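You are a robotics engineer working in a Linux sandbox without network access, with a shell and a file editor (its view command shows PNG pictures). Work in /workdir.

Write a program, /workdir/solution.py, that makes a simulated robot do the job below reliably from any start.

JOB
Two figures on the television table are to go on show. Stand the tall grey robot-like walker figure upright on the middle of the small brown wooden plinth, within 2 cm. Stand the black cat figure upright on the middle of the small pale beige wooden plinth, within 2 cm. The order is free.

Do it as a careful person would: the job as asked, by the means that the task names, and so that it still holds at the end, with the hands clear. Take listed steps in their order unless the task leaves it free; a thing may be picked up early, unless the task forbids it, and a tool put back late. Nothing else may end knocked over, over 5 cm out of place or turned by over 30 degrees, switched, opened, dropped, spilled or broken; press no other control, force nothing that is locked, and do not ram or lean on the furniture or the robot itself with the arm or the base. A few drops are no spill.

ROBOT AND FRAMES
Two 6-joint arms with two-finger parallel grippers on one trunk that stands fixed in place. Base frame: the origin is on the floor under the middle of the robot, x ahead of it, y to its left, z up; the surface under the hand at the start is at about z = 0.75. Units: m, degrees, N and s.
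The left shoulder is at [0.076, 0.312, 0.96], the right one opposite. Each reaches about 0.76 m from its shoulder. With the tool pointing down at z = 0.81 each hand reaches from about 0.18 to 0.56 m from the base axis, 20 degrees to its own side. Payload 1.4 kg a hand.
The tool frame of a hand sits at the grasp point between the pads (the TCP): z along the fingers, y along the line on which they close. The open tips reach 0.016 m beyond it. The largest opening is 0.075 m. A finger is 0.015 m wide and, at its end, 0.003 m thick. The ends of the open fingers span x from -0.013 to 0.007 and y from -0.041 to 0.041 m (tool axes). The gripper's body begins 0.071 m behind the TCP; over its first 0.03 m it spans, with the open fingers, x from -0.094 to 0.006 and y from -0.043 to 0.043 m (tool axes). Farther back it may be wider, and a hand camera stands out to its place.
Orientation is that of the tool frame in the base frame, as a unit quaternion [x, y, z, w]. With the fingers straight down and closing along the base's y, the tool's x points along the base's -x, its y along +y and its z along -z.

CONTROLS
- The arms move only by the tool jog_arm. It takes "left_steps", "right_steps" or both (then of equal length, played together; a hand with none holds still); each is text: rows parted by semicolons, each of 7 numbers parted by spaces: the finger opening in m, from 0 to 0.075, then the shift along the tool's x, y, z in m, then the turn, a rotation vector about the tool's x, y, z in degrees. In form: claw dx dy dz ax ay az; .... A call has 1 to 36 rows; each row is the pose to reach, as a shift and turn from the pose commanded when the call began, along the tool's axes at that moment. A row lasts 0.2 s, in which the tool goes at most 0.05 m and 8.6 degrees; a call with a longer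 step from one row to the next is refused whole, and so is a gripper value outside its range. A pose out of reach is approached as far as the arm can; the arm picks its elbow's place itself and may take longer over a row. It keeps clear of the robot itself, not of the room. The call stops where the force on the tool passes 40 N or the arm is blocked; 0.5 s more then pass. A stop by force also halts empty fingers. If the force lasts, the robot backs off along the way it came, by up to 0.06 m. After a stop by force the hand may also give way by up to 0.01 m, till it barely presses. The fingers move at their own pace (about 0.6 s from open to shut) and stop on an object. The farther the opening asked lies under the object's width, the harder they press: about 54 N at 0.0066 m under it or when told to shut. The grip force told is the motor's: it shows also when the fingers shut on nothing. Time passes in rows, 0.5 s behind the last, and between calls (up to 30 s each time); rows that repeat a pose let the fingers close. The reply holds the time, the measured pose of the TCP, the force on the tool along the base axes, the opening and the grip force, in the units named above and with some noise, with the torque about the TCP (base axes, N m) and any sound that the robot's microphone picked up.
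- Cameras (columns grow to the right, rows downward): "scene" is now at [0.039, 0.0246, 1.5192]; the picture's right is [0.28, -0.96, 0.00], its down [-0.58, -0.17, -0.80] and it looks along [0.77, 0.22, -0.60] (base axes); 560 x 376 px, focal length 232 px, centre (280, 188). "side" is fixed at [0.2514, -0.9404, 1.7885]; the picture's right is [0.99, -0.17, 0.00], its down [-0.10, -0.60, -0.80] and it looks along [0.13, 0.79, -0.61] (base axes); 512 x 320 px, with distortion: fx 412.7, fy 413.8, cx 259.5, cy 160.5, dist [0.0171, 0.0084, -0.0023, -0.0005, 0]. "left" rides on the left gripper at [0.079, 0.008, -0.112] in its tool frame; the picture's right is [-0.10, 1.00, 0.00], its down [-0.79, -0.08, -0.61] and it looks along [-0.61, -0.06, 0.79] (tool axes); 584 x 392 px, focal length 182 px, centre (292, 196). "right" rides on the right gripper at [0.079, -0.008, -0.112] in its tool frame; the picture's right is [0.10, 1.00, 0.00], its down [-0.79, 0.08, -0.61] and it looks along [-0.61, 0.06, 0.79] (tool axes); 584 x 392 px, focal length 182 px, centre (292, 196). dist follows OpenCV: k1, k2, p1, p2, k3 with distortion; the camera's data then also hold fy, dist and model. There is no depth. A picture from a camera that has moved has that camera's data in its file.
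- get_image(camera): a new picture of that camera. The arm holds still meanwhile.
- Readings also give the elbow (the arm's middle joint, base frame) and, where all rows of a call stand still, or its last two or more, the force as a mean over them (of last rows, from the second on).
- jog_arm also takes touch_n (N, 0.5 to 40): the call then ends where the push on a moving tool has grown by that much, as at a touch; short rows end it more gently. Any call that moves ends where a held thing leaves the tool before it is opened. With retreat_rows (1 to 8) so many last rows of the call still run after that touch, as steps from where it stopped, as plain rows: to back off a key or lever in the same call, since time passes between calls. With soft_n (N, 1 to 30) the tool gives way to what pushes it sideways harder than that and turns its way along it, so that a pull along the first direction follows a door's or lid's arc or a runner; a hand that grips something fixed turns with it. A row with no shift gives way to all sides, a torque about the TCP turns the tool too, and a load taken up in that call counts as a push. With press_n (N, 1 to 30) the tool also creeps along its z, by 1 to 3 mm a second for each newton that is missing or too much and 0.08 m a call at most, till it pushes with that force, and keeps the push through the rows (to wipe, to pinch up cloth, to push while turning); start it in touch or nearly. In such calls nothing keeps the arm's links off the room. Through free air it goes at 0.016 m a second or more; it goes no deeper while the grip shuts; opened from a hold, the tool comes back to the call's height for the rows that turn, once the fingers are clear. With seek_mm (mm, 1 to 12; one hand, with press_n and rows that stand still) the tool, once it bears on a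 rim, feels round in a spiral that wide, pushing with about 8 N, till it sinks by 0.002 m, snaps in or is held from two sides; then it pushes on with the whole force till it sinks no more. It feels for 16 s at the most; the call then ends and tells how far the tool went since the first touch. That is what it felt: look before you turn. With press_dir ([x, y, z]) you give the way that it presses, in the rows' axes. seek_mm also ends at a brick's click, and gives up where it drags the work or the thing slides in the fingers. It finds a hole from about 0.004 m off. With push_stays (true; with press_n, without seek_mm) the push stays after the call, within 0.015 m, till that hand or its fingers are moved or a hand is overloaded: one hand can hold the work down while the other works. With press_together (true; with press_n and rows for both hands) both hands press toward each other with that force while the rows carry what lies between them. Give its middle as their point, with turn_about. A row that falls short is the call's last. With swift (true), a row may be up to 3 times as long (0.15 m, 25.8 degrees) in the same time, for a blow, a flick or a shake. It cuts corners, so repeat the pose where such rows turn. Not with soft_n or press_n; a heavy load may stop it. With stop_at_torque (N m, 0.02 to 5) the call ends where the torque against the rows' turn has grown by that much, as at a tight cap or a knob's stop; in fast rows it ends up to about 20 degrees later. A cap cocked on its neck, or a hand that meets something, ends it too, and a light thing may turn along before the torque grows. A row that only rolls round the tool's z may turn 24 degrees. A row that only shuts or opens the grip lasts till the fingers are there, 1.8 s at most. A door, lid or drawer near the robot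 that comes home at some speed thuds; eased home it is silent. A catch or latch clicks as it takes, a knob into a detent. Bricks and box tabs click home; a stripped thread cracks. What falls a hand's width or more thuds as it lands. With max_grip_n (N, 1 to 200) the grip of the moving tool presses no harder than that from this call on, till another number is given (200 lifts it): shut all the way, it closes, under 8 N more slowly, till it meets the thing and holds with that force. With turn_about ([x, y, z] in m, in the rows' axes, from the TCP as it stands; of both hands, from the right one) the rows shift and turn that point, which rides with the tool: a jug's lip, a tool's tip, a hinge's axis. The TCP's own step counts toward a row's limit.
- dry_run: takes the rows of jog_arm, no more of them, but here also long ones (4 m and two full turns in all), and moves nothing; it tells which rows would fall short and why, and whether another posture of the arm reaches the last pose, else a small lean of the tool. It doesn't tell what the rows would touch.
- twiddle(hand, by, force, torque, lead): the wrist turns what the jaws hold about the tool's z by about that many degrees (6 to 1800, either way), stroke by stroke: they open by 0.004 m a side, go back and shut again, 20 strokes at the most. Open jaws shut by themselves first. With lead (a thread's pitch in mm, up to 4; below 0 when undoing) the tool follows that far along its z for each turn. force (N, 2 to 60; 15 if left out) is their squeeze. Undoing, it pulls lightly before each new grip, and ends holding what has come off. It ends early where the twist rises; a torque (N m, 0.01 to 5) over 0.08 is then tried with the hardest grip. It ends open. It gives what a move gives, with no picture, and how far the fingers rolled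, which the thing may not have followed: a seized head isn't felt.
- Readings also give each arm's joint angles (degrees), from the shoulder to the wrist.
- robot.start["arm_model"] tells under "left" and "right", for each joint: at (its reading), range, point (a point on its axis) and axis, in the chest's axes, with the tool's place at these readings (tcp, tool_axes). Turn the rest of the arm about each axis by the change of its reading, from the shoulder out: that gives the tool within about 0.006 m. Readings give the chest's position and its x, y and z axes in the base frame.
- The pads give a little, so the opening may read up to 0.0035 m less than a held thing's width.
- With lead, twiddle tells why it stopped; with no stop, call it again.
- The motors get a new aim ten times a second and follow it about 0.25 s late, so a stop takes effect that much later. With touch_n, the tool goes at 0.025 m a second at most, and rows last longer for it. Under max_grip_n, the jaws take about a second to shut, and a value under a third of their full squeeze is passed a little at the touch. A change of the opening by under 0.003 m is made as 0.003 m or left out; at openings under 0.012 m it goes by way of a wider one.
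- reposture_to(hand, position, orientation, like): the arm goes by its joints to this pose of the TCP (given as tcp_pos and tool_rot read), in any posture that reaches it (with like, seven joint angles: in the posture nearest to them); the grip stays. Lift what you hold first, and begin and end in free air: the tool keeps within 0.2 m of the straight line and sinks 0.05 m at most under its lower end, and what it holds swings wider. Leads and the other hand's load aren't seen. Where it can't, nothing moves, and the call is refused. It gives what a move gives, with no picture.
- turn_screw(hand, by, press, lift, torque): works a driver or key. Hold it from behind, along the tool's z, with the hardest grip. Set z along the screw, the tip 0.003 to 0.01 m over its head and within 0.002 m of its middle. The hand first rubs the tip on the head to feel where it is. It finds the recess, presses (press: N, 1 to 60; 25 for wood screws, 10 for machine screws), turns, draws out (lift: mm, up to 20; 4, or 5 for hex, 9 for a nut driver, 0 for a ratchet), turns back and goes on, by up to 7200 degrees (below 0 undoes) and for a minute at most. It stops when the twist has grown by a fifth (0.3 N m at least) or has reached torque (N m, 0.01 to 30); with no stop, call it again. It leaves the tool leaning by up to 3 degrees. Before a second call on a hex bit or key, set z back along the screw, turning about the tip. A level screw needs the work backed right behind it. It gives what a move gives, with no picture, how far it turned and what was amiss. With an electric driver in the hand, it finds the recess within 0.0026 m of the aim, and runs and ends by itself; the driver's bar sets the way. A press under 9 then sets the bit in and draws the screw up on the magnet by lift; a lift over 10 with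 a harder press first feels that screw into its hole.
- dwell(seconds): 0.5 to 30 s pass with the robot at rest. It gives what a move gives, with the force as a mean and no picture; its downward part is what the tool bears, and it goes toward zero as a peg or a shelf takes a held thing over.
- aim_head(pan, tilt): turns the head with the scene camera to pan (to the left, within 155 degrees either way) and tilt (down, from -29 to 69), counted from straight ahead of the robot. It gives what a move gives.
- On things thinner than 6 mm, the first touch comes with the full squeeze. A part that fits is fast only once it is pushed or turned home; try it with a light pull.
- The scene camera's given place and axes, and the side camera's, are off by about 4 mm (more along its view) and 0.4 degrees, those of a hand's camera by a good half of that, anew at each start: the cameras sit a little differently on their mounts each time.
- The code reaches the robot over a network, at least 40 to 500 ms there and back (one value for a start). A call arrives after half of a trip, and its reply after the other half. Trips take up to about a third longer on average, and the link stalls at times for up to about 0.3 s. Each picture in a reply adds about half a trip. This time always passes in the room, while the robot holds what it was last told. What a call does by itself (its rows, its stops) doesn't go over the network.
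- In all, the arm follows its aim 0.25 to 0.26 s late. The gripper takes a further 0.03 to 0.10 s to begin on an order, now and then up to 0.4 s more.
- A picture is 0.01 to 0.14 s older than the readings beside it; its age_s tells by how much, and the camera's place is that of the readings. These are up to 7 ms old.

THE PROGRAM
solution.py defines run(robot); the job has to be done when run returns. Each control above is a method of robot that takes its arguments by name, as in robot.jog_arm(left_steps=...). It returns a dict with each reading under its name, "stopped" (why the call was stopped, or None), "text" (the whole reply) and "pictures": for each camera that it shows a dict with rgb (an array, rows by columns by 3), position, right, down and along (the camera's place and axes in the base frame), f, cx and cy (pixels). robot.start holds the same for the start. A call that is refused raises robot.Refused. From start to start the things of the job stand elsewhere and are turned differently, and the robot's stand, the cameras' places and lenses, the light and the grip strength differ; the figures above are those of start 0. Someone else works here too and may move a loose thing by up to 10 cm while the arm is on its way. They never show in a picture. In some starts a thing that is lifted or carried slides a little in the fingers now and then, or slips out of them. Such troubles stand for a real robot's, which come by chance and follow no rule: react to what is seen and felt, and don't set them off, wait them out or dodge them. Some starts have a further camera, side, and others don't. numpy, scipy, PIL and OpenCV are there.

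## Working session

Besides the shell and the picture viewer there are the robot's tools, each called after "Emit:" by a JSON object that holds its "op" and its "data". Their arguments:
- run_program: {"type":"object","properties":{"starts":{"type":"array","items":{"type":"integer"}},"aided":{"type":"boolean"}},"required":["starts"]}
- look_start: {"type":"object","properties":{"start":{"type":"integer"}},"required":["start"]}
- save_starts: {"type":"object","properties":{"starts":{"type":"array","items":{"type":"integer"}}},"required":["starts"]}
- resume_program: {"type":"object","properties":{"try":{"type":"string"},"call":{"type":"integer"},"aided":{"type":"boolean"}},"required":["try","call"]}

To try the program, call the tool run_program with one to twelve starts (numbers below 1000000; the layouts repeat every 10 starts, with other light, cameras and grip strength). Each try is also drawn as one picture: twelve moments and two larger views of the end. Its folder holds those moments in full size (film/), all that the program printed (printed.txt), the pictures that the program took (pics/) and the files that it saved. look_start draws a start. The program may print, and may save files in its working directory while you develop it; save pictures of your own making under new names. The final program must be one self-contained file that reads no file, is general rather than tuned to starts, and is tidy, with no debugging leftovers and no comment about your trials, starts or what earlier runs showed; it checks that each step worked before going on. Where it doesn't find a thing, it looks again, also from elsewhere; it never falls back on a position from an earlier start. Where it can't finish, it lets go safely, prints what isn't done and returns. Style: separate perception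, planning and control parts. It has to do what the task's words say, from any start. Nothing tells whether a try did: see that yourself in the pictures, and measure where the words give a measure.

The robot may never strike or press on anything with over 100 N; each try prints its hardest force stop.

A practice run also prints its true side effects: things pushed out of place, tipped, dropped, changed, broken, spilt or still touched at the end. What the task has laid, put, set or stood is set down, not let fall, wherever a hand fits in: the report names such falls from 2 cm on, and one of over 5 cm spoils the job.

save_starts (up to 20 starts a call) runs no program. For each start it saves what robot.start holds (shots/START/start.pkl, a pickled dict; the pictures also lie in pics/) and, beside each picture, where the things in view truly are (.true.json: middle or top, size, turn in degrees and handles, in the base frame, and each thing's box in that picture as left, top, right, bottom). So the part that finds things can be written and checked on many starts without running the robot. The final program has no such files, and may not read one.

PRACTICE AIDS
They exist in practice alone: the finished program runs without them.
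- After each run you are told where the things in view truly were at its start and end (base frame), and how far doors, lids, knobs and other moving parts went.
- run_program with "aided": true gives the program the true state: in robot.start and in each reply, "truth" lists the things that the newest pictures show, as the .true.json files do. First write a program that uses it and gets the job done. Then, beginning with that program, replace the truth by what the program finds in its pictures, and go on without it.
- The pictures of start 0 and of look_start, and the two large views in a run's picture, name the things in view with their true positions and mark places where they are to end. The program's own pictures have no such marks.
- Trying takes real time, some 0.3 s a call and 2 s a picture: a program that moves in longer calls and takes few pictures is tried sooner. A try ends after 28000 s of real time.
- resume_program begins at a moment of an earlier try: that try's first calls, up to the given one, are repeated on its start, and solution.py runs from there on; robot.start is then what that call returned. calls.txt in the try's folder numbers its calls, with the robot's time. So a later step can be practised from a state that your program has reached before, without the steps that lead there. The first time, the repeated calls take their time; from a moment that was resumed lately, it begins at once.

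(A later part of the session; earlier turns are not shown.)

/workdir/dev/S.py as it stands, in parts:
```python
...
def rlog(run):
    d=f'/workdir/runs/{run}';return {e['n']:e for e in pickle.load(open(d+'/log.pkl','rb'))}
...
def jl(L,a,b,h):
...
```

```bash
cd /workdir; cat src/g_task.py; cat dev/trace.py; cat dev/S.py; cat dev/build.sh
```

```text
# ======================================================================================
# The task
# ======================================================================================

WORK_AREA, NEAR_AREA = (0.3, 0.82, -0.4, 0.55), (0.3, 0.68, -0.4, 0.55)
LOOSE_THINGS = {CAT: WORK_AREA, WALKER: WORK_AREA, BEIGE_PLINTH: NEAR_AREA, BROWN_PLINTH: NEAR_AREA}
OBSTACLES = {LOUDSPEAKER: (0.55, 0.95, -0.45, 0.45), CARD: WORK_AREA}
HEAD_POSES = ({"pan": 8, "tilt": 45}, {"pan": -20, "tilt": 36}, {"pan": 32, "tilt": 52})
MOVED = 0.012        # a shift that calls for a new plan
WELL_PLACED = 0.012  # from the middle of the plinth
ROUNDS = 24


def stands_on_plinth(figure, things):
    plinth = PLINTH_OF[figure]
    return (figure in things and plinth in things and apart(things[figure], things[plinth]) < 0.03
            and abs(things[figure][2, 3] - PLINTH_TOP) < 0.001)


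def unfinished(things):
    return [figure for figure, plinth in PLINTH_OF.items()
            if not (stands_on_plinth(figure, things) and apart(things[figure], things[plinth]) < WELL_PLACED)]


class Lookout:
    """Keeps track of where the things are."""

    def __init__(self, link, arms):
        self.link, self.arms, self.things, self.eye = link, arms, {}, None

    def view(self, camera="scene"):
        if camera in self.arms:
            arm = self.arms[camera]
            return View(self.link.picture(camera), finger_screens(arm.pose, arm.gap), SHADED_COLOURS)
        screens = [points for arm in self.arms.values() for points in arm_screens(arm.hand, arm.joints)]
        return View(self.link.picture(camera), screens)

    def missing(self):
        return [shape for shape in LOOSE_THINGS if shape not in self.things]

    def survey(self):
        """Find everything anew, with the arms parked. What doesn't show is looked for from elsewhere."""
        before, self.things = self.things, {}
        for head_pose in HEAD_POSES:
            self.link.call("aim_head", **head_pose)
            view = self.view()
            self.eye = view.eye
            self.recognise(view, before)
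            if not self.missing():
                break
        if head_pose is not HEAD_POSES[0]:
            self.link.call("aim_head", **HEAD_POSES[0])
        if self.missing():
            self.look_from_elsewhere(before)
        self.things = {**without(before, *LOOSE_THINGS), **self.things}

    def recognise(self, view, before):
        """Add what this view shows. A plinth under its figure is taken to be where it was."""
        for figure, plinth in PLINTH_OF.items():
            if plinth in before and plinth not in self.things and figure not in self.things:
                pose = find_on_plinth(view, figure, before)
                if pose is not None:
                    self.things.update({figure: pose, plinth: before[plinth]})
        for shape, area in without({**LOOSE_THINGS, **OBSTACLES}, *self.things).items():
            seen = find(view, shape, area, self.things)
            if seen:
                self.things[shape] = seen.pose
        for figure, plinth in itertools.product(PLINTH_OF, PLINTH_OF.values()):
            under, standing = {**before, **self.things}.get(plinth), self.things.get(figure)
            if under is not None and (standing is None or 0.03 < apart(standing, under) < EDGE_ZONE + 0.01):
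                pose = find_leaning(view, figure, under, without(self.things, figure))
                if pose is not None:
                    self.things.update({figure: pose, plinth: under})

    def look_from_elsewhere(self, before):
        """Let the other cameras tell where to look closer with the head's, which is the most exact."""
        scene = self.view()
        for camera in ["side"] * ("side" in self.link.robot.start["pictures"]) + list(self.arms):
            view = self.view(camera) if camera == "side" else self.peer(self.arms[camera])
            for shape in self.missing():
                hint = find(view, shape, LOOSE_THINGS[shape], self.things)
                if hint:
                    seen = fit(scene, shape, hint.pose, [0.02, 0.02, 0, 0, 0, 0], (2, 1, 0), self.things)
                    self.things[shape] = (seen if seen and seen.score > 0.6 * shape.least_score else hint).pose
            if not self.missing():
                return

    def peer(self, arm):
        """A view of the table from a raised hand."""
        arm.swing(peering_joints(arm.hand))
        view = self.view(arm.hand)
        arm.park()
        return view

    def check(self, view, shapes, needed):
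        """Look again at these things. Tells whether any was moved. One that is gone is forgotten."""
        moved = False
        for shape in shapes:
            pose = find_again(view, shape, self.things[shape], without(self.things, shape))
            if pose is None:
                del self.things[shape]
            else:
                moved |= apart(pose, self.things[shape]) > MOVED
                self.things[shape] = pose
        for shape in needed:
            if shape not in self.things:
                raise Setback(f"the {shape.name} is no longer where it was")
        return moved

    def loose(self):
        """The things that stand free on the table."""
        covered = [PLINTH_OF[figure] for figure in PLINTH_OF if stands_on_plinth(figure, self.things)]
        return [shape for shape in LOOSE_THINGS if shape in self.things and shape not in covered
                and self.things[shape][2, 3] < TABLE_Z + 0.005]

    def from_hand(self, arm, figure, guess, shift, swing):
        """Where the hand's camera sees a figure, by the arm's own reckoning."""
        pose = find_close_up(self.view(arm.hand), figure, [guess], arm.pose[:3, 3], shift, swing)
        if pose is None:
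            raise Setback(f"the {arm.hand} hand doesn't see the {figure.name}")
        return pose


class Transfer:
    """One figure's way from the table to its plinth."""

    def __init__(self, lookout, grip):
        self.lookout, self.grip, self.arm = lookout, grip, lookout.arms[grip.hand]
        self.figure, self.plinth = grip.figure, PLINTH_OF[grip.figure]
        self.hold = None    # the figure's true pose, from the tool's as it is read
        self.grasp = None   # its pose in the tool's frame, as the hand's camera sees it
        self.refuge = None  # the last place on its way where it could stand
        self.aloft = False
        self.sighted = False  # by the head's camera, since it was gripped

    @property
    def pose(self):
        return self.arm.pose @ self.hold

    def believe(self, position):
        self.hold = np.linalg.inv(self.arm.pose) @ frame(position, self.pose[:3, :3])

    def run(self):
        self.take()
        self.lift()
        for _ in range(3):
            self.carry()
            if self.set_down():
                self.let_go()
                return
        raise Setback(f"the {self.plinth.name} keeps being moved")

    def take(self):
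        """Come up to the figure in stages, steering by the hand's camera, and grip it."""
        arm, figure, lookout, grip = self.arm, self.figure, self.lookout, self.grip
        standoff = backed_off(grip.pose, STANDOFF)
        arm.swing(inverse(arm.hand, plan_entry(arm.hand, standoff, lookout.things)[1]))
        self.expect_no_change()
        arm.go(standoff, within=0.005, step=0.02)
        seen = lookout.things[figure]
        for back, shift, swing in ((0.055, 0.01, 4), (0, 0.005, 2)):
            self.expect_no_change()
            seen = lookout.from_hand(arm, figure, seen, shift, swing)
            arm.go(backed_off(aligned_grip(grip, seen), back))
        for _ in range(3):
            seen = lookout.from_hand(arm, figure, seen, 0.004, 1.5)
            goal = within_reach(arm.hand, gripping_pose(grip.handle, seen, arm.pose[:3, :3]))
            if np.linalg.norm(goal[:3, 3] - arm.pose[:3, 3]) < 0.004:
                break
            arm.go(goal)
        arm.set_fingers(grip.handle.squeeze)
        self.feel()
        seen = lookout.from_hand(arm, figure, seen, 0.003, 1.5)
        self.grasp = np.linalg.inv(arm.pose) @ seen
        self.hold = np.linalg.inv(arm.pose) @ reconciled(lookout.things[figure], seen, grip.handle.point)

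    def expect_no_change(self):
        if self.lookout.check(self.lookout.view(), self.lookout.loose(), (self.figure, self.plinth)):
            raise Setback("something was moved")

    def feel(self):
        if not self.arm.holding:
            raise Setback(f"the fingers don't hold the {self.figure.name}")

    def look_at_grasp(self):
        """See whether the figure has slid in the fingers. If so it needs a new grip, unless it is nearly home."""
        arm, figure = self.arm, self.figure
        expected = arm.pose @ self.grasp
        seen = find_in_fingers(self.lookout.view(arm.hand), figure, expected, arm.pose)
        if seen is None:
            self.believe([*self.pose[:2, 3], TABLE_Z])
            raise Setback(f"the {figure.name} doesn't show in the fingers")
        if seen is not expected:
            grasp = np.linalg.inv(arm.pose) @ seen
            self.hold, self.grasp = self.hold @ np.linalg.inv(self.grasp) @ grasp, grasp
            if nearest_plinth(self.pose, self.lookout.things) > 0.04:
                raise Setback(f"the {figure.name} has slid in the fingers")

    def look(self):
        """See how the figure sits in the hand and where it is. Tells whether another thing was moved."""
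        figure, lookout = self.figure, self.lookout
        if nearest_plinth(self.pose, lookout.things) > EDGE_ZONE + 0.01:
            self.refuge = carried(self.pose, lookout.things)
        self.look_at_grasp()
        view = lookout.view()
        seen = find_carried(view, figure, self.pose, lookout.things, widely=not self.sighted)
        if seen is not None:
            self.believe(seen[:3, 3])
            self.sighted = True
        lookout.things[figure] = self.pose
        return lookout.check(view, [shape for shape in lookout.loose() if shape is not figure], (self.plinth,))

    def take_weight(self, aloft):
        self.aloft = aloft
        self.arm.bear(self.figure.weight if aloft else 0)

    def bring(self, goal, within, step):
        """Move the figure to a pose. A stop lets it sag; if it is still in the hand, take it up and go on."""
        self.take_weight(True)
        try:
            self.arm.go(goal @ np.linalg.inv(self.hold), within, step, leg=0.12)
        except Stopped:
            self.feel()
            self.look_at_grasp()
            self.take_weight(True)
            self.arm.go(goal @ np.linalg.inv(self.hold), 2 * within, step, leg=0.12)
        self.feel()

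    def lift(self):
        self.refuge = carried(self.pose, self.lookout.things)
        self.bring(lifted(self.arm.hand, self.pose, self.lookout.things), 0.008, 0.008)
        self.look()

    def carry(self):
        """Go to over the plinth, looking after each stage and planning anew if anything was moved."""
        stops, things = [], self.lookout.things
        for _ in range(20):
            if not stops:
                start = carried(self.pose, things)
                plan = plan_carry(self.figure, self.arm.hand, self.hold, start, things, self.lookout.eye)
                if plan is None:
                    raise Setback(f"there is no way to the {self.plinth.name}")
                stops = plan.stops
            self.bring(carried(stops.pop(0), things), 0.006, 0.014)
            if self.look():
                stops = []
            elif not stops:
                return
        raise Setback(f"the {self.figure.name} doesn't get to its plinth")

    def set_down(self):
        """Centre the figure over the plinth and lower it till it stands. False if the plinth was moved."""
        things = self.lookout.things
        if not self.sighted:
            raise Setback(f"the arm hides the {self.figure.name}")
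        for _ in range(4):
            if self.pose[2, 3] < PLINTH_TOP + 0.005:
                self.bring(upright(self.pose, PLINTH_TOP + 0.012), 0.003, 0.006)
            if apart(self.pose, things[self.plinth]) > 0.003:
                centred = frame(things[self.plinth][:3, 3], self.pose[:3, :3])
                self.bring(upright(centred, PLINTH_TOP + 0.012), 0.002, 0.006)
                if self.look():
                    return False
            height = self.pose[2, 3] - PLINTH_TOP
            if self.arm.lower(height - 0.006, height + 0.018):
                self.take_weight(False)
                self.feel()
                self.believe([*self.pose[:2, 3], PLINTH_TOP])
                self.look()
                if apart(self.pose, things[self.plinth]) < 0.007 and lean(self.pose) < 6:
                    return True
        raise Setback(f"the {self.figure.name} doesn't come to stand on its plinth")

    def let_go(self):
        self.lookout.things[self.figure] = upright(self.pose, PLINTH_TOP)
        self.arm.release()

    def abandon(self):
        """Stand a lifted figure where it is safe, and open the fingers without sweeping a lost one aside."""
        arm = self.arm
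        if self.aloft and arm.holding:
            if apart(self.pose, self.refuge) > 0.03:
                for spot in (self.pose, self.refuge):
                    attempt(self.bring, upright(spot, PLINTH_TOP + HOVER), 0.006, 0.01)
            attempt(arm.lower, self.pose[2, 3] - TABLE_Z - 0.012, 0.08) or attempt(arm.lower, 0, 0.04)
            attempt(self.take_weight, False)
        elif self.aloft:
            attempt(self.take_weight, False)
            attempt(arm.go, backed_off(arm.pose, 0.01, 0.03), 0.01)
        if arm.opening < OPEN:
            attempt(arm.release)


def attempt(step, *arguments):
    """Take a step that may fail. Tells whether it got through."""
    try:
        step(*arguments)
    except Setback as setback:
        print(f"Setback: {setback}.")
        return False
    return True


def withdraw(arm, things):
    """Draw the open hand away from whatever is between its fingers, and park it."""
    if not arm.parked:
        for pose in plan_exit(arm.hand, arm.pose, things):
            arm.go(pose, within=0.01, step=0.02)
        arm.park()


def run(robot):
    link = Link(robot)
    arms = {hand: Arm(link, hand) for hand in SIDE}
    lookout, failed = Lookout(link, arms), []
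    for arm in arms.values():
        attempt(arm.park) or attempt(arm.park)
    attempt(lookout.survey)
    for _ in range(ROUNDS):
        figures = [figure for figure in unfinished(lookout.things)
                   if figure in lookout.things and PLINTH_OF[figure] in lookout.things]
        grip = plan_next(figures, lookout.things, lookout.eye, failed)
        if grip is None:
            break
        transfer = Transfer(lookout, grip)
        if not attempt(transfer.run):
            transfer.abandon()
            failed += [grip] * (not transfer.sighted)
        attempt(withdraw, transfer.arm, lookout.things) or attempt(withdraw, transfer.arm, lookout.things)
        attempt(lookout.survey)
    for figure in unfinished(lookout.things):
        print(f"Not done: the {figure.name} isn't seen on the middle of the {PLINTH_OF[figure].name}.")




# ---------------------------------------------------------------- dev trace
import pickle, time, traceback
LOG, _T = [], {}
def _tp(t):
    if 'figure' in t['name']:
        R=turn('z',t['yaw']-90);off=[0,-.0025,0] if 'cat' in t['name'] else [0,0,0]
        return frame(np.array(t['centre'])+R@off-[0,0,t['size'][2]/2],R)
    return frame(np.array(t['centre'])-[0,0,t['size'][2]/2],turn('z',t['yaw']))
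def _f(v,k=1000): return '['+' '.join('%.0f'%(x*k) for x in v)+']'
def _say(*a):
    print('#%d t%.0f'%(_T['n'],_T['link'].readings.get('time_s',0)),*a)
def _tr(shape,pose):
    nm={CAT:'cat figure',WALKER:'walker figure'}.get(shape,'plinth' if 'plinth' in shape.name else '')
    c=[t for t in _T.get('truth',[]) if t['name']==nm and t['size'][2]<.2]
    if not c: return ''
    t=min(c,key=lambda t:apart(_tp(t),pose))
    return 'err %s tilt %s'%(_f(pose[:3,3]-_tp(t)[:3,3]),t.get('tilt'))
_call=Link.call
def _c(self,control,**a):
    _T['link']=self;_T['n']=_T.get('n',0)+1
    w=time.time();r=_call(self,control,**a);w=time.time()-w
    if r.get('truth') and (control!='get_image' or a['camera']=='scene'): _T['truth']=r['truth']
    LOG.append(dict(n=_T['n'],control=control,args=a,reply=r,state={k:v for k,v in self.readings.items() if k not in('pictures','truth','text','arm_model')},notes=[],wall=w))
    for k in r:
        if 'sound' in k or 'reach' in k: _say('  !',k,r[k])
    if r.get('stopped'): _say('  ! stopped',r['stopped'])
    return r
Link.call=_c
_fit=fit
def fit(view,shape,guess,doubt,blurs,others=None,**k):
    s=_fit(view,shape,guess,doubt,blurs,others,**k)
    if not _T.get('quiet'):
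        LOG[-1]['notes'].append((shape.name,guess,s and tuple(s),{o.name:p for o,p in (others or {}).items()}))
        _say('   fit',LOG[-1]['args'].get('camera'),shape.name,s and 'score %.2f shown %.2f at %s d %s lean %.1f %s'%(s.score,s.shown,_f(s.pose[:3,3]),_f(s.pose[:3,3]-guess[:3,3]),lean(s.pose),_tr(shape,s.pose)))
    return s
_fcu=find_close_up
def find_close_up(view,shape,guesses,*a):
    q=_T.get('quiet');_T['quiet']=1;p=_fcu(view,shape,guesses,*a);_T['quiet']=q;guess=guesses[0]
    s=p is not None and rate(view,shape,p);hd=[0,0,.8*shape.height]
    LOG[-1]['notes'].append((shape.name,guess,s and tuple(s),{}))
    if s: _T['hand']=p
    _say('   hand',shape.name,s and 'score %.2f d %s lean %.1f %s'%(s.score,_f(place(p,hd)-place(guess,hd)),lean(p),_tr(shape,p)))
    return p
_fif=find_in_fingers
def find_in_fingers(view,shape,pose,tool):
    p=_fif(view,shape,pose,tool)
    if p is not None: _T['hand']=p
    if p is not pose: _say('  ! slid' if p is not None else '  ! not in fingers')
    return p
_fl=find_leaning
def find_leaning(view,shape,*a):
    _T['quiet']=1;p=_fl(view,shape,*a);_T['quiet']=0
    _say('   leaning?' if p is None else '  ! leaning',shape.name,p is not None and '%s %.0f %s'%(_f(p[:3,3]),lean(p),_tr(shape,p)))
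    return p
_search=search
def search(view,shape,area,*a,**k):
    q=_T.get('quiet');_T['quiet']=1;r=_search(view,shape,area,*a,**k);_T['quiet']=q
    if r: LOG[-1]['notes'].append((shape.name,r[0].pose,tuple(r[0]),{}))
    _say('   search',shape.name,*['%.2f/%.2f %s y%.0f'%(s.score,s.shown,_f(s.pose[:2,3]),heading(s.pose[:3,0])) for s in r[:3]],r and _tr(shape,r[0].pose))
    return r
def _wrap(cls,name,show=None):
    f=getattr(cls,name)
    def g(self,*a,**k):
        n=_T.get('n',0)
        if not show and _T.get('link'): _say(cls.__name__+'.'+name)
        r=f(self,*a,**k)
        if show: _say(' ',name,'(%d calls)'%(_T['n']-n),show(self,r,*a))
        return r
    setattr(cls,name,g)
_wrap(Arm,'go',lambda s,r,g,*a:'%s at %s off %s %.1fdeg J3 %.0f lag %s F %s'%(s.hand,_f(s.pose[:3,3]),_f(s.pose[:3,3]-g[:3,3]),np.linalg.norm(rotation_vector(s.pose[:3,:3].T@g[:3,:3])),s.joints[2],_f(s.aim-s.joints,10),_f(s._read('ft_force'),1)))
_wrap(Arm,'lower',lambda s,r,*a:'%s -> %s at %s'%(_f(a[:2]),r,_f(s.pose[:3,3])))
_wrap(Arm,'set_fingers',lambda s,r,*a:'gap %.4f at %s'%(s.gap,_f(s.pose[:3,3])))
_wrap(Arm,'park',lambda s,r,*a:s.hand)
for _k,_v in list(vars(Transfer).items()):
    if _k in('take','lift','carry','set_down','let_go','abandon'): _wrap(Transfer,_k)
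_wrap(Transfer,'look',lambda s,r:'head in hand %s gap %.1f foot %s lean %.1f %s'%(_f(place(np.linalg.inv(s.arm.pose)@_T['hand'],s.grip.handle.point)),s.arm.gap*1000,_f(s.pose[:3,3]),lean(s.pose),_tr(s.figure,s.pose)))
_plan=plan_next
def plan_next(*a):
    g=_plan(*a)
    _say('PLAN',g and '%s %s cost %.1f pitch %.0f az %.0f'%(g.figure.name,g.hand,g.cost,np.degrees(np.arcsin(-g.pose[2,2])),heading(g.pose[:3,2])))
    return g
_run=run
def run(robot):
    import builtins,io,contextlib
    out=io.StringIO();t0=time.process_time();w0=time.time()
    try:
        with contextlib.redirect_stdout(out): _run(robot)
    except BaseException: out.write(traceback.format_exc())
    pickle.dump(LOG,open('log.pkl','wb'));open('trace.txt','w').write(out.getvalue())
    print('\n'.join(l[:150] for l in out.getvalue().split('\n') if l and (l[0]!='#' or ' ! ' in l))[-900:],'| calls',_T['n'],'cpu %.0f wall %.0f'%(time.process_time()-t0,time.time()-w0))
import os,glob
os.environ['OMP_NUM_THREADS']=os.environ['OPENBLAS_NUM_THREADS']='1'
exec(compile(''.join(open(f).read() for f in sorted(glob.glob('/workdir/src/*.py'))),'/workdir/solution.py','exec'))
import pickle,json,time,sys
cv2.setNumThreads(1)
from u import tile,save,gam,load
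def tpose(t):
    if 'figure' in t['name']:
        R=turn('z',t['yaw']-90);off=[0,-.0025,0] if 'cat' in t['name'] else [0,0,0]
        return frame(np.array(t['centre'])+R@off-[0,0,t['size'][2]/2],R)
    return frame(np.array(t['centre'])-[0,0,t['size'][2]/2],turn('z',t['yaw']))
def truth(T):
    W={};pl=sorted([t for t in T if t['name']=='plinth'],key=lambda t:t['centre'][1])
    if len(pl)==2: W[BEIGE_PLINTH],W[BROWN_PLINTH]=tpose(pl[0]),tpose(pl[1])
    for t in T:
        if t['name']=='cat figure':W[CAT]=tpose(t)
        if t['name']=='walker figure' and t['size'][2]<.2:W[WALKER]=tpose(t)
    return W
def shot(i):
    d=f'/workdir/shots/{i}';return pickle.load(open(d+'/start.pkl','rb')),truth(json.load(open(d+'/pics/000_scene.true.json'))['things'])
SHOTS=sorted(int(os.path.basename(d)) for d in glob.glob('/workdir/shots/*'))
def overlay(pic,items,K=3,pad=10,view=None,crop=True):
    v=view or View(pic);im=cv2.resize(gam(pic['rgb'],.7),None,fx=K,fy=K,interpolation=cv2.INTER_CUBIC);U=[]
    for sh,po in items:
        t=v.template(sh,po,samples=1000)
        U.append(v.pixels(place(po,sh.hull)))
        if t is None: continue
        for u in ((v.pixels(place(po,t.points[t.layers<12]))+.5)*K).astype(int): im[u[1],u[0]]=(0,255,0)
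    if crop:
        U=np.vstack(U);lo=np.maximum((U.min(0)-pad)*K,0).astype(int);hi=((U.max(0)+pad)*K).astype(int);im=im[lo[1]:hi[1],lo[0]:hi[0]]
    return np.ascontiguousarray(im[::-1,::-1] if pic['down'][2]>0 else im)
SHAPES={s.name:s for s in list(globals().values()) if isinstance(s,Shape)}
def rlog(run):
    d=f'/workdir/runs/{run}';return {e['n']:e for e in pickle.load(open(d+'/log.pkl','rb'))}
def st_pose(e,h): return frame(e['state'][h+'_tcp_pos'],Rotation.from_quat(e['state'][h+'_tool_rot']).as_matrix())
def st_joints(e,h):
    q=inverse(h,st_pose(e,h));return np.delete(e['state'][h+'_joint angles'],2) if q is None else q
def eview(e):
    c=e['args']['camera'];p=e['reply']['pictures'][c]
    sc=finger_screens(st_pose(e,c),e['state'][c+'_finger_gap']) if c in SIDE else [x for h in SIDE for x in arm_screens(h,st_joints(e,h))]
    return p,View(p,sc)
def show(e,K=2,box=None,scr=True,items=None):
    p,v=eview(e)
    items=items if items is not None else [(SHAPES[n],s[0]) for n,g,s,o in e['notes'] if s]
    im=overlay(dict(p,down=[0,0,-1]),items,K,view=v,crop=False)
    if scr:
        m=cv2.resize(v.screened,(im.shape[1],im.shape[0]),interpolation=cv2.INTER_NEAREST)
        im[cv2.morphologyEx(m,cv2.MORPH_GRADIENT,np.ones((2,2)))>0]=(255,0,255)
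    if box: im=im[box[1]*K:box[3]*K,box[0]*K:box[2]*K]
    im=np.ascontiguousarray(im[::-1,::-1] if p['down'][2]>0 else im)
    cv2.putText(im,str(e['n']),(5,18),0,.6,(255,255,0),2);return im
def jl(L,a,b,h):
    np.set_printoptions(precision=1,suppress=True,linewidth=200)
    for n in range(a,b+1):
        e=L[n]
        if e['control']!='jog_arm': continue
        rows=e['args'].get(h+'_steps','').split(';');last=np.array(rows[-1].split(),float)
        R=st_pose(L[n-1],h)[:3,:3];s=e['state']
        t=[(x['name'][:3],x['centre'],x['tilt']) for x in e['reply'].get('truth',[]) if 'figure' in x['name'] and x['size'][2]<.2 and np.hypot(*(np.array(x['centre'])-s[h+'_tcp_pos'])[:2])<.12]
        print(n,'t',s['time_s'],len(rows),'cmd',R@last[1:4]*1000,'at',np.array(s[h+'_tcp_pos'])*1000,st_joints(e,h)[1:4],'F',s[h+'_ft_force'],'gap',s[h+'_finger_gap'],t,(e['reply']['stopped'] or '')[:40])
cd /workdir; cat src/*.py > solution.py; [ "$1" = dev ] && cat dev/trace.py >> solution.py; [ -n "$2" ] && cat dev/$2 >> solution.py; python3 -c "import solution" && rm -rf __pycache__
```

```bash
cd /workdir; ls runs | tail -15; grep -n "" runs/021_start103/trace.txt | sed -n '/PLAN walker/,$p' | cut -c1-200 | head -70
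```

```text
020_start32
020_start33
020_start34
020_start35
020_start39
021_start100
021_start101
021_start102
021_start103
021_start104
021_start105
021_start106
021_start107
021_start108
021_start109
112:#100 t137 PLAN walker left cost 0.4 pitch 12 az -18
113:#100 t137 Transfer.take
114:#104 t146   go (2 calls) left at [594 130 1124] off [2 1 1] 0.3deg J3 90 lag [-2 0 16 -13 3 2] F [0 0 2]
115:#105 t146    search brown plinth 2.10/1.00 [421 253] y-0 
116:#106 t146    hand walker score 1.76 d [-6 -2 17] lean 6.6 
117:#108 t150   go (2 calls) left at [637 110 1139] off [0 -1 -1] 0.2deg J3 81 lag [0 9 -9 2 -6 2] F [-5 2 -2]
118:#109 t150    search walker 2.10/0.46 [691 96] y167 2.00/0.44 [691 96] y-11 1.79/0.45 [688 97] y-0 
119:#110 t150    hand walker score 2.22 d [-1 -6 -3] lean 1.1 
120:#111 t153   go (1 calls) left at [691 88 1135] off [0 1 -1] 0.3deg J3 42 lag [1 14 -24 14 1 -3] F [-13 5 -7]
121:#112 t153    hand walker score 2.09 d [0 1 0] lean 1.1 
122:#113 t156   set_fingers (1 calls) gap 0.0323 at [691 88 1139]
123:#114 t156    hand walker score 2.00 d [1 -0 -3] lean 1.2 
124:#114 t156 Transfer.lift
125:#116 t160   go (1 calls) left at [680 91 1151] off [4 -1 -14] 1.2deg J3 39 lag [2 -29 -11 -31 -2 -1] F [-5 2 -9]
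126:#117 t160    fit left walker score 1.96 shown 0.21 at [669 94 978] d [-0 -0 0] lean 2.6 
127:#118 t160    fit scene walker score 1.92 shown 0.64 at [675 99 967] d [13 14 0] lean 0.6 
128:#118 t160    fit scene walker score 1.93 shown 0.64 at [675 100 967] d [14 -2 0] lean 0.7 
129:#118 t160    fit scene walker score 1.99 shown 0.63 at [676 101 967] d [14 -17 0] lean 1.7 
130:#118 t160    fit scene walker score 1.93 shown 0.64 at [675 100 967] d [-2 14 0] lean 0.4 
131:#118 t160    fit scene walker score 1.95 shown 0.64 at [676 100 967] d [-2 -2 0] lean 0.3 
132:#118 t160    fit scene walker score 2.02 shown 0.64 at [676 101 967] d [-1 -17 0] lean 1.7 
133:#118 t160    fit scene walker score 1.95 shown 0.64 at [676 100 967] d [-18 14 0] lean 0.4 
134:#118 t160    fit scene walker score 1.94 shown 0.64 at [677 100 967] d [-17 -2 0] lean 1.5 
135:#118 t160    fit scene walker score 2.00 shown 0.64 at [678 102 967] d [-16 -16 0] lean 3.1 
136:#118 t160    search brown plinth 1.76/0.67 [422 258] y-1 0.48/0.38 [356 284] y-3 
137:#118 t160   look (2 calls) head in hand [4 0 -4] gap 32.3 foot [676 101 967] lean 1.2 
138:#118 t160 Transfer.carry
139:#119 t162   ! stopped stopped in row 4 (left hand): the held thing left the tool; the commanded pose is now the measured one
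140:Setback: the fingers don't hold the walker.
141:#119 t162 Transfer.abandon
142:#120 t163   go (1 calls) left at [620 121 1247] off [-2 -1 4] 0.8deg J3 55 lag [-1 11 -10 12 2 -0] F [-4 1 -3]
143:#121 t166   set_fingers (1 calls) gap 0.0750 at [619 121 1248]
144:#123 t168   go (2 calls) left at [544 144 1275] off [1 0 -3] 0.2deg J3 70 lag [2 -8 4 3 -4 0] F [2 1 2]
145:#125 t170   go (2 calls) left at [485 162 1308] off [0 0 1] 0.1deg J3 71 lag [1 -5 -1 4 3 -1] F [0 1 -3]
146:#127 t175   park (2 calls) left
147:#129 t176    search walker 0.17/0.89 [413 296] y155 0.10/0.94 [420 302] y100 0.05/0.92 [386 275] y-22 
148:#129 t176    search cat 1.27/0.96 [420 64] y-155 0.61/0.99 [414 65] y24 0.53/0.99 [414 64] y-24 
149:#129 t176    search walker 0.49/0.81 [366 537] y11 0.46/1.00 [836 -262] y2 0.46/0.83 [366 538] y-169 
150:#129 t176    search brown plinth 2.11/1.00 [421 255] y0 1.12/1.00 [317 -299] y2 1.04/1.00 [585 -295] y9 
151:#129 t176    search loudspeaker 2.19/1.00 [769 -73] y3 2.18/1.00 [769 -73] y3 1.68/1.00 [792 -77] y89 
152:#129 t176    search tent card 2.84/1.00 [527 384] y53 1.97/1.00 [529 384] y-148 1.67/1.00 [717 219] y8 
153:#129 t176    search walker 0.33/0.99 [474 343] y-28 0.28/0.98 [473 344] y153 0.27/0.98 [477 345] y102 
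154:#129 t176    leaning? walker False
155:#129 t176    search walker 0.18/0.24 [431 70] y96 0.17/0.20 [432 70] y-96 0.09/0.35 [424 60] y-47 
156:#129 t176    leaning? walker False
157:#131 t181    search walker 0.40/0.96 [499 -119] y-92 0.29/0.94 [509 374] y159 0.24/0.93 [506 379] y1 
158:#131 t181    search walker 0.35/0.98 [509 372] y-78 0.28/0.94 [507 375] y160 0.19/0.98 [508 371] y39 
159:#131 t181    leaning? walker False
160:#131 t181    search walker 0.24/0.22 [431 72] y96 0.23/0.21 [436 71] y-95 0.13/0.34 [428 66] y-40 
161:#131 t181    leaning? walker False
162:#133 t184    search walker 0.85/0.32 [299 -335] y-70 0.53/0.17 [300 -377] y89 0.49/1.00 [845 -245] y-81 
163:#133 t184    search walker 0.19/0.98 [502 364] y157 0.16/0.98 [502 362] y100 0.15/1.00 [502 366] y-97 
164:#133 t184    leaning? walker False
165:#133 t184    search walker 0.15/0.16 [439 63] y-92 0.14/0.52 [407 55] y103 0.03/0.50 [409 58] y-119 
166:#133 t184    leaning? walker False
167:#136 t188    search walker 0.45/0.18 [371 342] y-5 0.39/0.26 [561 499] y92 0.07/0.15 [369 336] y155 
168:#140 t196   park (2 calls) left
169:#140 t196    search walker 1.17/0.19 [694 -177] y-70 0.88/0.11 [569 -70] y18 0.87/0.20 [653 -144] y-55 
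170:#144 t204   park (2 calls) right
171:#144 t204    search walker 0.94/0.35 [783 -76] y91 0.66/1.00 [678 -315] y-151 
172:#144 t204 PLAN None
173:Not done: the walker isn't seen on the middle of the brown plinth.
```

```bash
cd /workdir/dev; cat > t1.py <<'E'
from S import *
L=rlog('021_start103')
jl(L,105,130,'left')
for n in range(116,124):
    e=L[n]
    if e['control']=='jog_arm': print(n,e['args'],e['reply']['text'][:600].replace('\n',' | '))
E
python3 t1.py | cut -c1-900
```

```text
107 t 149.4 5 cmd [ 41.7 -25.2  20.9] at [ 632.8  111.8 1135.7] [21.4 82.8 -8.3] F [-6.2, 2.1, -1.7] gap 0.075 [] 
108 t 150.2 1 cmd [ 3.5 -1.   0.7] at [ 637.4  109.7 1138.7] [22.4 81.2 -8.3] F [-5.3, 2.0, -2.3] gap 0.075 [] 
111 t 153.4 5 cmd [ 53.3 -20.   -3.8] at [ 690.9   87.5 1135.3] [43.6 41.6 17.6] F [-13.2, 4.9, -7.1] gap 0.075 [] 
113 t 155.9 3 cmd [0. 0. 0.] at [ 690.9   87.7 1139.4] [43.8 40.5 18.2] F [-8.0, 3.9, 0.6] gap 0.0323 [] 
115 t 158.0 3 cmd [-1.   0.6 38.1] at [ 691.6   87.3 1141. ] [44.5 38.9 19.2] F [-14.8, 5.5, -5.9] gap 0.0323 [] 
116 t 159.5 4 cmd [-16.5   3.9  35. ] at [ 680.3   91.3 1151.3] [42.5 38.8 22.4] F [-5.3, 2.2, -8.9] gap 0.0323 [] 
119 t 161.9 4 cmd [-41.8  31.2  14.8] at [ 631.   119.2 1213.1] [23.2 62.6  9.8] F [0.9, -1.0, 1.9] gap 0.0272 [] stopped in row 4 (left hand): the held t
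120 t 163.1 3 cmd [-8.1  2.3 26.5] at [ 619.5  120.7 1246.7] [23.2 55.2 16.5] F [-3.5, 1.2, -2.9] gap 0.0272 [] 
121 t 165.6 3 cmd [0. 0. 0.] at [ 619.4  121.2 1247.7] [23.  55.4 16.1] F [0.2, 0.9, 0.6] gap 0.075 [] 
122 t 166.9 3 cmd [-42.8  12.   18.1] at [ 583.9  132.6 1258.4] [15.1 62.5 18. ] F [3.4, 0.6, 0.8] gap 0.075 [] 
123 t 168.2 3 cmd [-41.8   9.9  18.7] at [ 543.6  144.1 1275.1] [ 6.3 69.9 18.7] F [1.7, 0.6, 2.0] gap 0.075 [] 
124 t 169.2 2 cmd [-28.8  10.1  16. ] at [ 512.4  152.  1294.8] [ 1.1 70.9 22.2] F [3.5, -1.4, 4.3] gap 0.075 [] 
125 t 170.3 2 cmd [-28.1   9.6  17.2] at [ 485.3  161.7 1308.3] [-2.9 70.9 26.5] F [0.0, 0.7, -2.6] gap 0.075 [] 
126 t 174.2 16 cmd [-214.3  276.6  -92.5] at [ 271.5  438.4 1217.7] [-23.9  79.1  69.5] F [2.6, -0.3, 2.9] gap 0.075 [] 
116 {'left_steps': '0.02700 -0.01484 0.00013 -0.00955 0.02313 -0.89124 -0.03320;0.02700 -0.02007 0.00019 -0.01441 0.04520 -0.88245 -0.04991;0.02700 -0.02529 -0.00150 -0.01928 0.66726 -0.87259 -0.06204;0.02700 -0.03052 -0.00144 -0.02413 0.68932 -0.86332 -0.07878'} time_s: 159.5 | left_tcp_pos: [0.6803, 0.0913, 1.1513] | left_tool_rot: [0.123, 0.777, -0.098, 0.61] | left_ft_force: [-5.3, 2.2, -8.9] | left_ft_torque: [-0.06, -0.13, 0.07] | left_finger_gap: 0.0323 | left_gripper_force: 54.1 | left_joint angles: [18.7, 42.4, 0.0, 39.0, 22.3, 90.6, 0.3] | left_elbow: [0.248, 0.2359, 1.1549] | right_tcp_pos: [0.27, -0.4402, 1.2206] | right_tool_rot: [0.259, 0.848, -0.135, 0.442] | right_ft_force: [-0.8, 0.1, -0.2] | right_ft_torque: [-0.02, -0.03, -0.03] | right_finger_gap: 0.075 | right_gripper_force: 0.1 | right_joint angles: [-33.4, -23.0, 0.0, 77.4, 70.6, 90.5, 0.3] | right_elbow: [-0.0
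119 {'left_steps': '0.02700 0.00064 0.00860 -0.01172 -1.43016 -0.38255 -0.59485;0.02700 -0.00049 0.01128 -0.02497 -1.86369 -0.65708 -0.70166;0.02700 -0.00160 0.01395 -0.03823 -2.29736 -0.93036 -0.80710;0.02700 -0.00272 0.01662 -0.05150 -2.73116 -1.20290 -0.91107'} time_s: 161.9 | left_tcp_pos: [0.631, 0.1192, 1.2131] | left_tool_rot: [0.102, 0.734, -0.098, 0.665] | left_ft_force: [0.9, -1.0, 1.9] | left_ft_torque: [0.02, 0.03, 0.0] | left_finger_gap: 0.0272 | left_gripper_force: 0.0 | left_joint angles: [18.0, 23.2, 0.0, 62.7, 9.7, 91.7, 0.7] | left_elbow: [0.1779, 0.262, 1.2029] | right_tcp_pos: [0.2701, -0.4402, 1.2206] | right_tool_rot: [0.259, 0.848, -0.135, 0.442] | right_ft_force: [0.3, -1.0, 0.0] | right_ft_torque: [-0.07, -0.01, 0.01] | right_finger_gap: 0.075 | right_gripper_force: 0.1 | right_joint angles: [-33.4, -23.0, 0.0, 77.4, 70.6, 90.5, 0.3] | right_elbow: [-0.0088, -
120 {'left_steps': '0.02700 -0.01060 -0.00007 -0.00491 -0.00056 0.04997 0.00149;0.02700 -0.01594 -0.00018 -0.00669 -0.00558 0.49974 0.01497;0.02700 -0.02557 -0.00026 -0.01096 -0.00559 0.49974 0.01508'} time_s: 163.1 | left_tcp_pos: [0.6195, 0.1207, 1.2467] | left_tool_rot: [0.103, 0.729, -0.101, 0.669] | left_ft_force: [-3.5, 1.2, -2.9] | left_ft_torque: [-0.04, -0.12, -0.02] | left_finger_gap: 0.0272 | left_gripper_force: 0.0 | left_joint angles: [18.2, 23.1, 0.0, 55.4, 16.3, 91.6, 0.6] | left_elbow: [0.1769, 0.261, 1.2029] | right_tcp_pos: [0.2701, -0.4402, 1.2206] | right_tool_rot: [0.26, 0.848, -0.136, 0.442] | right_ft_force: [-1.4, 0.4, 0.4] | right_ft_torque: [0.01, -0.01, -0.01] | right_finger_gap: 0.075 | right_gripper_force: 0.1 | right_joint angles: [-33.4, -23.0, 0.0, 77.4, 70.6, 90.5, 0.3] | right_elbow: [-0.0
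121 {'left_steps': '0.07500 -0.00000 0.00000 0.00000 0.00000 0.00000 -0.00000;0.07500 -0.00000 0.00000 0.00000 0.00000 0.00000 -0.00000;0.07500 -0.00000 0.00000 0.00000 0.00000 0.00000 -0.00000'} time_s: 165.6 | left_tcp_pos: [0.6194, 0.1212, 1.2477] | left_tool_rot: [0.103, 0.728, -0.101, 0.671] | left_ft_force: [0.2, 0.9, 0.6] | left_mean force: [0.82, -0.43, 0.41] | left_ft_torque: [0.03, 0.02, -0.04] | left_finger_gap: 0.075 | left_gripper_force: 0.1 | left_joint angles: [18.1, 23.1, 0.0, 55.3, 16.2, 91.6, 0.6] | left_elbow: [0.177, 0.2621, 1.203] | right_tcp_pos: [0.2701, -0.4402, 1.2206] | right_tool_rot: [0.26, 0.848, -0.136, 0.442] | right_ft_force: [-0.1, -0.1, 0.0] | right_mean force: [-0.16, 0.2, -0.15] | right_ft_torque: [-0.01, 0.03, 0.03] | right_finger_gap: 0.075 | right_gripper_force: 0.0 | right_joint 
122 {'left_steps': '0.07500 -0.00728 0.00012 -0.01818 0.00326 -0.29989 -0.00806;0.07500 -0.01090 -0.00093 -0.03200 -0.09789 -0.30178 0.01288;0.07500 -0.01452 -0.00085 -0.04579 -0.09800 -0.30186 0.01401'} time_s: 166.9 | left_tcp_pos: [0.5839, 0.1326, 1.2584] | left_tool_rot: [0.102, 0.734, -0.097, 0.664] | left_ft_force: [3.4, 0.6, 0.8] | left_ft_torque: [-0.02, -0.12, -0.08] | left_finger_gap: 0.075 | left_gripper_force: 0.0 | left_joint angles: [18.3, 15.1, 0.0, 62.5, 18.1, 92.1, 0.7] | left_elbow: [0.144, 0.2719, 1.2151] | right_tcp_pos: [0.2701, -0.4402, 1.2206] | right_tool_rot: [0.26, 0.848, -0.136, 0.442] | right_ft_force: [-0.2, -0.7, -0.2] | right_ft_torque: [-0.02, -0.03, -0.01] | right_finger_gap: 0.075 | right_gripper_force: 0.1 | right_joint angles: [-33.4, -23.0, 0.0, 77.4, 70.6, 90.5, 0.3] | right_elbow: [-0.0
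123 {'left_steps': '0.07500 -0.00476 -0.00190 -0.01486 0.73269 -0.35323 -0.02288;0.07500 -0.00956 -0.00207 -0.02969 0.86542 -0.71329 -0.04575;0.07500 -0.01435 -0.00223 -0.04451 0.99814 -1.07335 -0.06862'} time_s: 168.2 | left_tcp_pos: [0.5436, 0.1441, 1.2751] | left_tool_rot: [0.103, 0.729, -0.101, 0.669] | left_ft_force: [1.7, 0.6, 2.0] | left_ft_torque: [-0.02, 0.05, 0.02] | left_finger_gap: 0.075 | left_gripper_force: 0.0 | left_joint angles: [18.4, 6.2, 0.0, 70.1, 18.5, 91.7, 0.7] | left_elbow: [0.1062, 0.2851, 1.2221] | right_tcp_pos: [0.2701, -0.4402, 1.2206] | right_tool_rot: [0.26, 0.848, -0.136, 0.442] | right_ft_force: [1.1, 0.2, -0.5] | right_ft_torque: [0.02, 0.01, 0.0] | right_finger_gap: 0.075 | right_gripper_force: 0.0 | right_joint angles: [-33.4, -23.0, 0.0, 77.4, 70.6, 90.5, 0.3] | right_elbow: [-0.0088, -0.
```

```bash
cd /workdir; for f in runs/01[6-9]*/trace.txt runs/02*/trace.txt; do awk -v f=$(basename $(dirname $f)) '/PLAN/{p=$4} /left the tool|! slid|not in fingers/{print f,p,substr($0,1,70)}' $f; done; cat runs/021_start103/calls.txt | sed -n '115,122p' | cut -c1-200
```

```text
016_start12 walker #84 t100   ! stopped stopped in row 4 (left hand): the held thing left
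016_start12 walker #113 t139   ! stopped stopped in row 4 (left hand): the held thing lef
016_start22 walker #79 t86   ! stopped stopped in row 4 (left hand): the held thing left 
016_start22 walker #109 t120   ! stopped stopped in row 4 (left hand): the held thing lef
017_start46 walker #27 t35   ! stopped stopped in row 4 (left hand): the held thing left 
019_start22 cat #41 t50   ! slid
019_start46 walker #32 t40   ! stopped stopped in row 5 (left hand): the held thing left 
019_start46 walker #62 t80   ! stopped stopped in row 4 (left hand): the held thing left 
020_start34 cat #91 t158   ! slid
020_start39 cat #139 t160   ! stopped stopped in row 1 (right hand): the held thing le
020_start39 cat #220 t262   ! slid
020_start39 cat #269 t324   ! slid
020_start39 cat #311 t379   ! slid
021_start103 cat #30 t44   ! slid
021_start103 walker #119 t162   ! stopped stopped in row 4 (left hand): the held thing lef
021_start104 walker #28 t47   ! stopped stopped in row 4 (left hand): the held thing left 
021_start108 cat #27 t37   ! slid
115 158.0 s jog_arm
116 159.5 s jog_arm
117 159.6 s get_image
118 159.9 s get_image
119 161.9 s jog_arm
120 163.1 s jog_arm
121 165.6 s jog_arm
122 166.9 s jog_arm
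```

```bash
cd /workdir; sed -n '/PLAN cat/,/PLAN walker\|PLAN None/p' runs/021_start100/trace.txt | grep -v "search" | cut -c1-170 | head -90
```

```text
#9 t12 PLAN cat left cost 0.0 pitch 25 az -21
#9 t12 Transfer.take
#13 t25   go (2 calls) left at [478 140 1044] off [0 1 0] 0.7deg J3 117 lag [3 3 5 -4 1 3] F [4 -2 4]
#15 t25    hand cat score 1.17 d [-3 6 -13] lean 3.8 
#17 t30   go (2 calls) left at [524 124 1032] off [0 -0 1] 0.4deg J3 109 lag [-3 4 -4 -7 -4 -2] F [-4 1 -1]
#19 t30    hand cat score 1.21 d [5 1 -0] lean 4.1 
#20 t34   go (1 calls) left at [582 106 1031] off [0 1 1] 0.4deg J3 93 lag [-2 5 -7 6 1 -3] F [-7 2 -1]
#21 t34    hand cat score 1.46 d [18 6 2] lean 5.6 
#23 t38   go (2 calls) left at [597 108 1034] off [1 0 1] 0.1deg J3 89 lag [-2 6 -4 5 8 -4] F [-7 1 -2]
#24 t38    hand cat score 1.52 d [1 7 0] lean 4.8 
#26 t41   go (2 calls) left at [598 115 1033] off [0 0 0] 0.4deg J3 90 lag [-5 -3 1 14 1 2] F [1 -2 0]
#27 t41    hand cat score 1.50 d [4 6 -1] lean 5.1 
#29 t45   go (2 calls) left at [601 121 1032] off [-0 -0 1] 0.5deg J3 89 lag [-0 8 -2 1 5 -3] F [-6 1 -0]
#30 t46   set_fingers (1 calls) gap 0.0449 at [601 122 1032]
#31 t46    hand cat score 1.41 d [2 1 2] lean 4.6 
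#31 t46 Transfer.lift
#34 t52   go (2 calls) left at [586 128 1061] off [-1 1 -2] 0.5deg J3 88 lag [0 -15 -16 -26 0 -2] F [1 1 -4]
#35 t52    fit left cat score 1.43 shown 0.63 at [574 130 974] d [0 0 -0] lean 4.7 
#36 t52    fit scene cat score 0.81 shown 0.32 at [562 119 984] d [13 14 0] lean 3.0 
#36 t52    fit scene cat score 0.74 shown 0.34 at [558 120 984] d [8 -2 0] lean 2.4 
#36 t52    fit scene cat score 1.31 shown 0.27 at [572 131 984] d [22 -6 0] lean 3.4 
#36 t52    fit scene cat score 1.78 shown 0.28 at [577 129 984] d [11 24 0] lean 2.3 
#36 t52    fit scene cat score 1.82 shown 0.27 at [578 129 984] d [12 8 0] lean 1.6 
#36 t52    fit scene cat score 1.83 shown 0.26 at [577 129 984] d [12 -8 0] lean 1.8 
#36 t52    fit scene cat score 1.83 shown 0.26 at [578 129 984] d [-4 23 0] lean 1.7 
#36 t52    fit scene cat score 1.90 shown 0.24 at [580 130 984] d [-1 9 0] lean 1.7 
#36 t52    fit scene cat score 1.92 shown 0.24 at [579 131 984] d [-2 -7 0] lean 2.2 
#36 t52   look (2 calls) head in hand [-5 1 -6] gap 44.9 foot [579 131 984] lean 0.3 
#36 t52 Transfer.carry
#38 t56   go (2 calls) left at [539 108 1073] off [-0 1 1] 0.4deg J3 96 lag [2 -13 -3 -17 2 -1] F [4 -1 1]
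#39 t56    fit left cat score 1.67 shown 0.63 at [527 109 986] d [-0 -0 -0] lean 4.6 
#40 t56    fit scene cat score 1.76 shown 0.21 at [532 110 996] d [-1 -1 0] lean 0.9 
#40 t56   look (2 calls) head in hand [-5 1 -6] gap 44.9 foot [532 110 996] lean 0.4 
#41 t58   go (1 calls) left at [463 73 1073] off [-1 -1 1] 0.5deg J3 107 lag [2 -13 0 -21 7 1] F [-0 0 -4]
#42 t58    fit left cat score 1.62 shown 0.63 at [451 72 986] d [-0 0 -0] lean 5.3 
#43 t58    fit scene cat score 1.24 shown 0.14 at [446 73 996] d [-9 1 0] lean 3.0 
#43 t58   look (2 calls) head in hand [-5 1 -6] gap 44.9 foot [446 73 996] lean 0.4 
#43 t58 Transfer.set_down
#44 t61   go (1 calls) left at [472 75 1067] off [-1 1 1] 0.2deg J3 107 lag [-1 -2 0 -31 1 -5] F [-0 -2 1]
#45 t61    fit left cat score 1.57 shown 0.64 at [460 75 979] d [0 -0 -1] lean 5.0 
#46 t61    fit scene cat score 1.17 shown 0.13 at [458 70 990] d [3 -5 0] lean 3.0 
#46 t61   look (2 calls) head in hand [-5 1 -6] gap 44.9 foot [458 70 990] lean 0.2 
#52 t67   lower (6 calls) [7 31] -> True at [473 75 1054]
#54 t69    fit left cat score 1.39 shown 0.63 at [463 74 966] d [0 -0 -1] lean 5.0 
#55 t69    fit scene cat score 1.08 shown 0.12 at [460 72 977] d [1 2 0] lean 2.6 
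#55 t69   look (2 calls) head in hand [-5 1 -6] gap 44.9 foot [460 72 977] lean 0.5 
#55 t69 Transfer.let_go
#56 t71   set_fingers (1 calls) gap 0.0748 at [473 74 1054]
#58 t73   go (2 calls) left at [395 96 1084] off [-0 1 0] 0.2deg J3 117 lag [4 -5 6 4 8 3] F [1 0 1]
#60 t75   go (2 calls) left at [337 110 1112] off [-1 0 -2] 0.3deg J3 117 lag [3 -4 -5 5 5 3] F [1 1 -2]
#62 t80   park (2 calls) left
#64 t81 PLAN walker left cost 0.4 pitch 6 az -26
```

```bash
cd /workdir; cp solution.py dev/old/solution_021_dev.py; cat > solution.py <<'E'
def tr(r):
    return [(t['name'][:4],t['centre'],t.get('tilt')) for t in r.get('truth',[]) if 'walker' in t['name'] and t['size'][2]<.2]
def run(robot):
    print(tr(robot.start))
    r=robot.jog_arm(left_steps='0.02700 0.00064 0.00860 -0.01172 -1.43016 -0.38255 -0.59485;0.02700 -0.00049 0.01128 -0.02497 -1.86369 -0.65708 -0.70166;0.02700 -0.00160 0.01395 -0.03823 -2.29736 -0.93036 -0.80710;0.02700 -0.00272 0.01662 -0.05150 -2.73116 -1.20290 -0.91107')
    print(r['stopped'],r['left_tcp_pos'],r['left_finger_gap'],tr(r),[ (k,r[k]) for k in r if 'sound' in k])
    for k in range(3):
        r=robot.get_image(camera='scene');print(r['time_s'],tr(r))
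E
```

```text
(no output)
```

Emit:
{"op": "resume_program", "data": {"try": "021_start103", "call": 118, "aided": true}}

```text
start 103: the program crashed; ended at 162 s after 2 calls; force stops 0; side effects: none; picture: runs/022_start103/film.png
truly, at the start (base frame, m): walker figure middle [0.69, 0.095, 1.049], turned -100.0 degrees; plinth middle [0.42, 0.25, 0.966], turned 0.0 degrees; cat figure middle [0.536, 0.022, 1.032], turned -82.0 degrees; plinth middle [0.419, 0.063, 0.966], turned 84.0 degrees; sticky note pad middle [0.325, -0.46, 0.753], turned -70.0 degrees; remote control power key middle [0.514, -0.127, 0.976], slid to -0.0 (shut 0.0, open 0.003); remote control input key middle [0.551, -0.134, 0.976], slid to -0.0 (shut 0.0, open 0.003); remote control middle [0.585, -0.14, 0.963], turned 80.0 degrees; remote control louder key middle [0.585, -0.14, 0.976], slid to -0.0 (shut 0.0, open 0.003); tent card middle [0.437, 0.64, 0.987], turned -35.0 degrees; disc mailer middle [0.455, -0.54, 0.756], turned 2.0 degrees; remote control quieter key middle [0.619, -0.146, 0.976], slid to -0.0 (shut 0.0, open 0.003); tent card middle [0.525, 0.38, 0.978], turned -35.0 degrees; sticky note pad middle [0.322, -0.57, 0.753], turned -115.0 degrees; walker figure middle [0.398, 0.799, 1.059], turned -70.0 degrees; television speaker volume knob middle [0.692, -0.131, 1.09], turned to 135.0 degrees (shut 0.0, open 270.0)
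truly, at the end (base frame, m): walker figure middle [0.627, 0.11, 1.049], turned -117.0 degrees; plinth middle [0.42, 0.25, 0.966], turned 0.0 degrees; cat figure middle [0.421, 0.062, 1.054], turned -63.0 degrees; plinth middle [0.419, 0.063, 0.966], turned 84.0 degrees; television power key middle [0.761, 0.205, 1.013], slid to -0.0 (shut 0.0, open 0.003); television speaker middle [0.775, -0.075, 1.057], turned -84.0 degrees; television speaker volume knob middle [0.692, -0.131, 1.09], turned to 135.0 degrees (shut 0.0, open 270.0); remote control louder key middle [0.585, -0.14, 0.976], slid to -0.0 (shut 0.0, open 0.003); remote control quieter key middle [0.619, -0.146, 0.976], slid to -0.0 (shut 0.0, open 0.003); remote control input key middle [0.551, -0.134, 0.976], slid to -0.0 (shut 0.0, open 0.003); remote control middle [0.585, -0.14, 0.963], turned 80.0 degrees; remote control power key middle [0.514, -0.127, 0.976], slid to -0.0 (shut 0.0, open 0.003); tent card middle [0.525, 0.38, 0.978], turned -35.0 degrees; mains cord middle [0.927, 0.172, 0.983]; preview monitor middle [1.05, 0.253, 1.127], turned -82.0 degrees
truly, parts that move: remote control power key slides from 0 (shut) to 3 (open) mm: -0 at the start, -0 to -0 on the way, -0 at the end; remote control input key slides from 0 (shut) to 3 (open) mm: -0 at the start, -0 to -0 on the way, -0 at the end; remote control louder key slides from 0 (shut) to 3 (open) mm: -0 at the start, -0 to -0 on the way, -0 at the end; remote control quieter key slides from 0 (shut) to 3 (open) mm: -0 at the start, -0 to -0 on the way, -0 at the end; television speaker volume knob turns from 0 (shut) to 270 (open) degrees: 135 at the start, 135 to 135 on the way, 135 at the end; television power key slides from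 0 (shut) to 3 (open) mm: -0 at the start, -0 to -0 on the way, -0 at the end
[('walk', [0.678, 0.099, 1.058], 1)]
stopped in row 4 (left hand): the held thing left the tool; the commanded pose is now the measured one [0.6309, 0.1185, 1.2029] 0.0274 [('walk', [0.627, 0.11, 1.049], 0)] []
Traceback (most recent call last):
  File "solution.py", line 8, in run
    r=robot.get_image(camera='scene');print(r['time_s'],tr(r))
                                            ~^^^^^^^^^^
KeyError: 'time_s'
```

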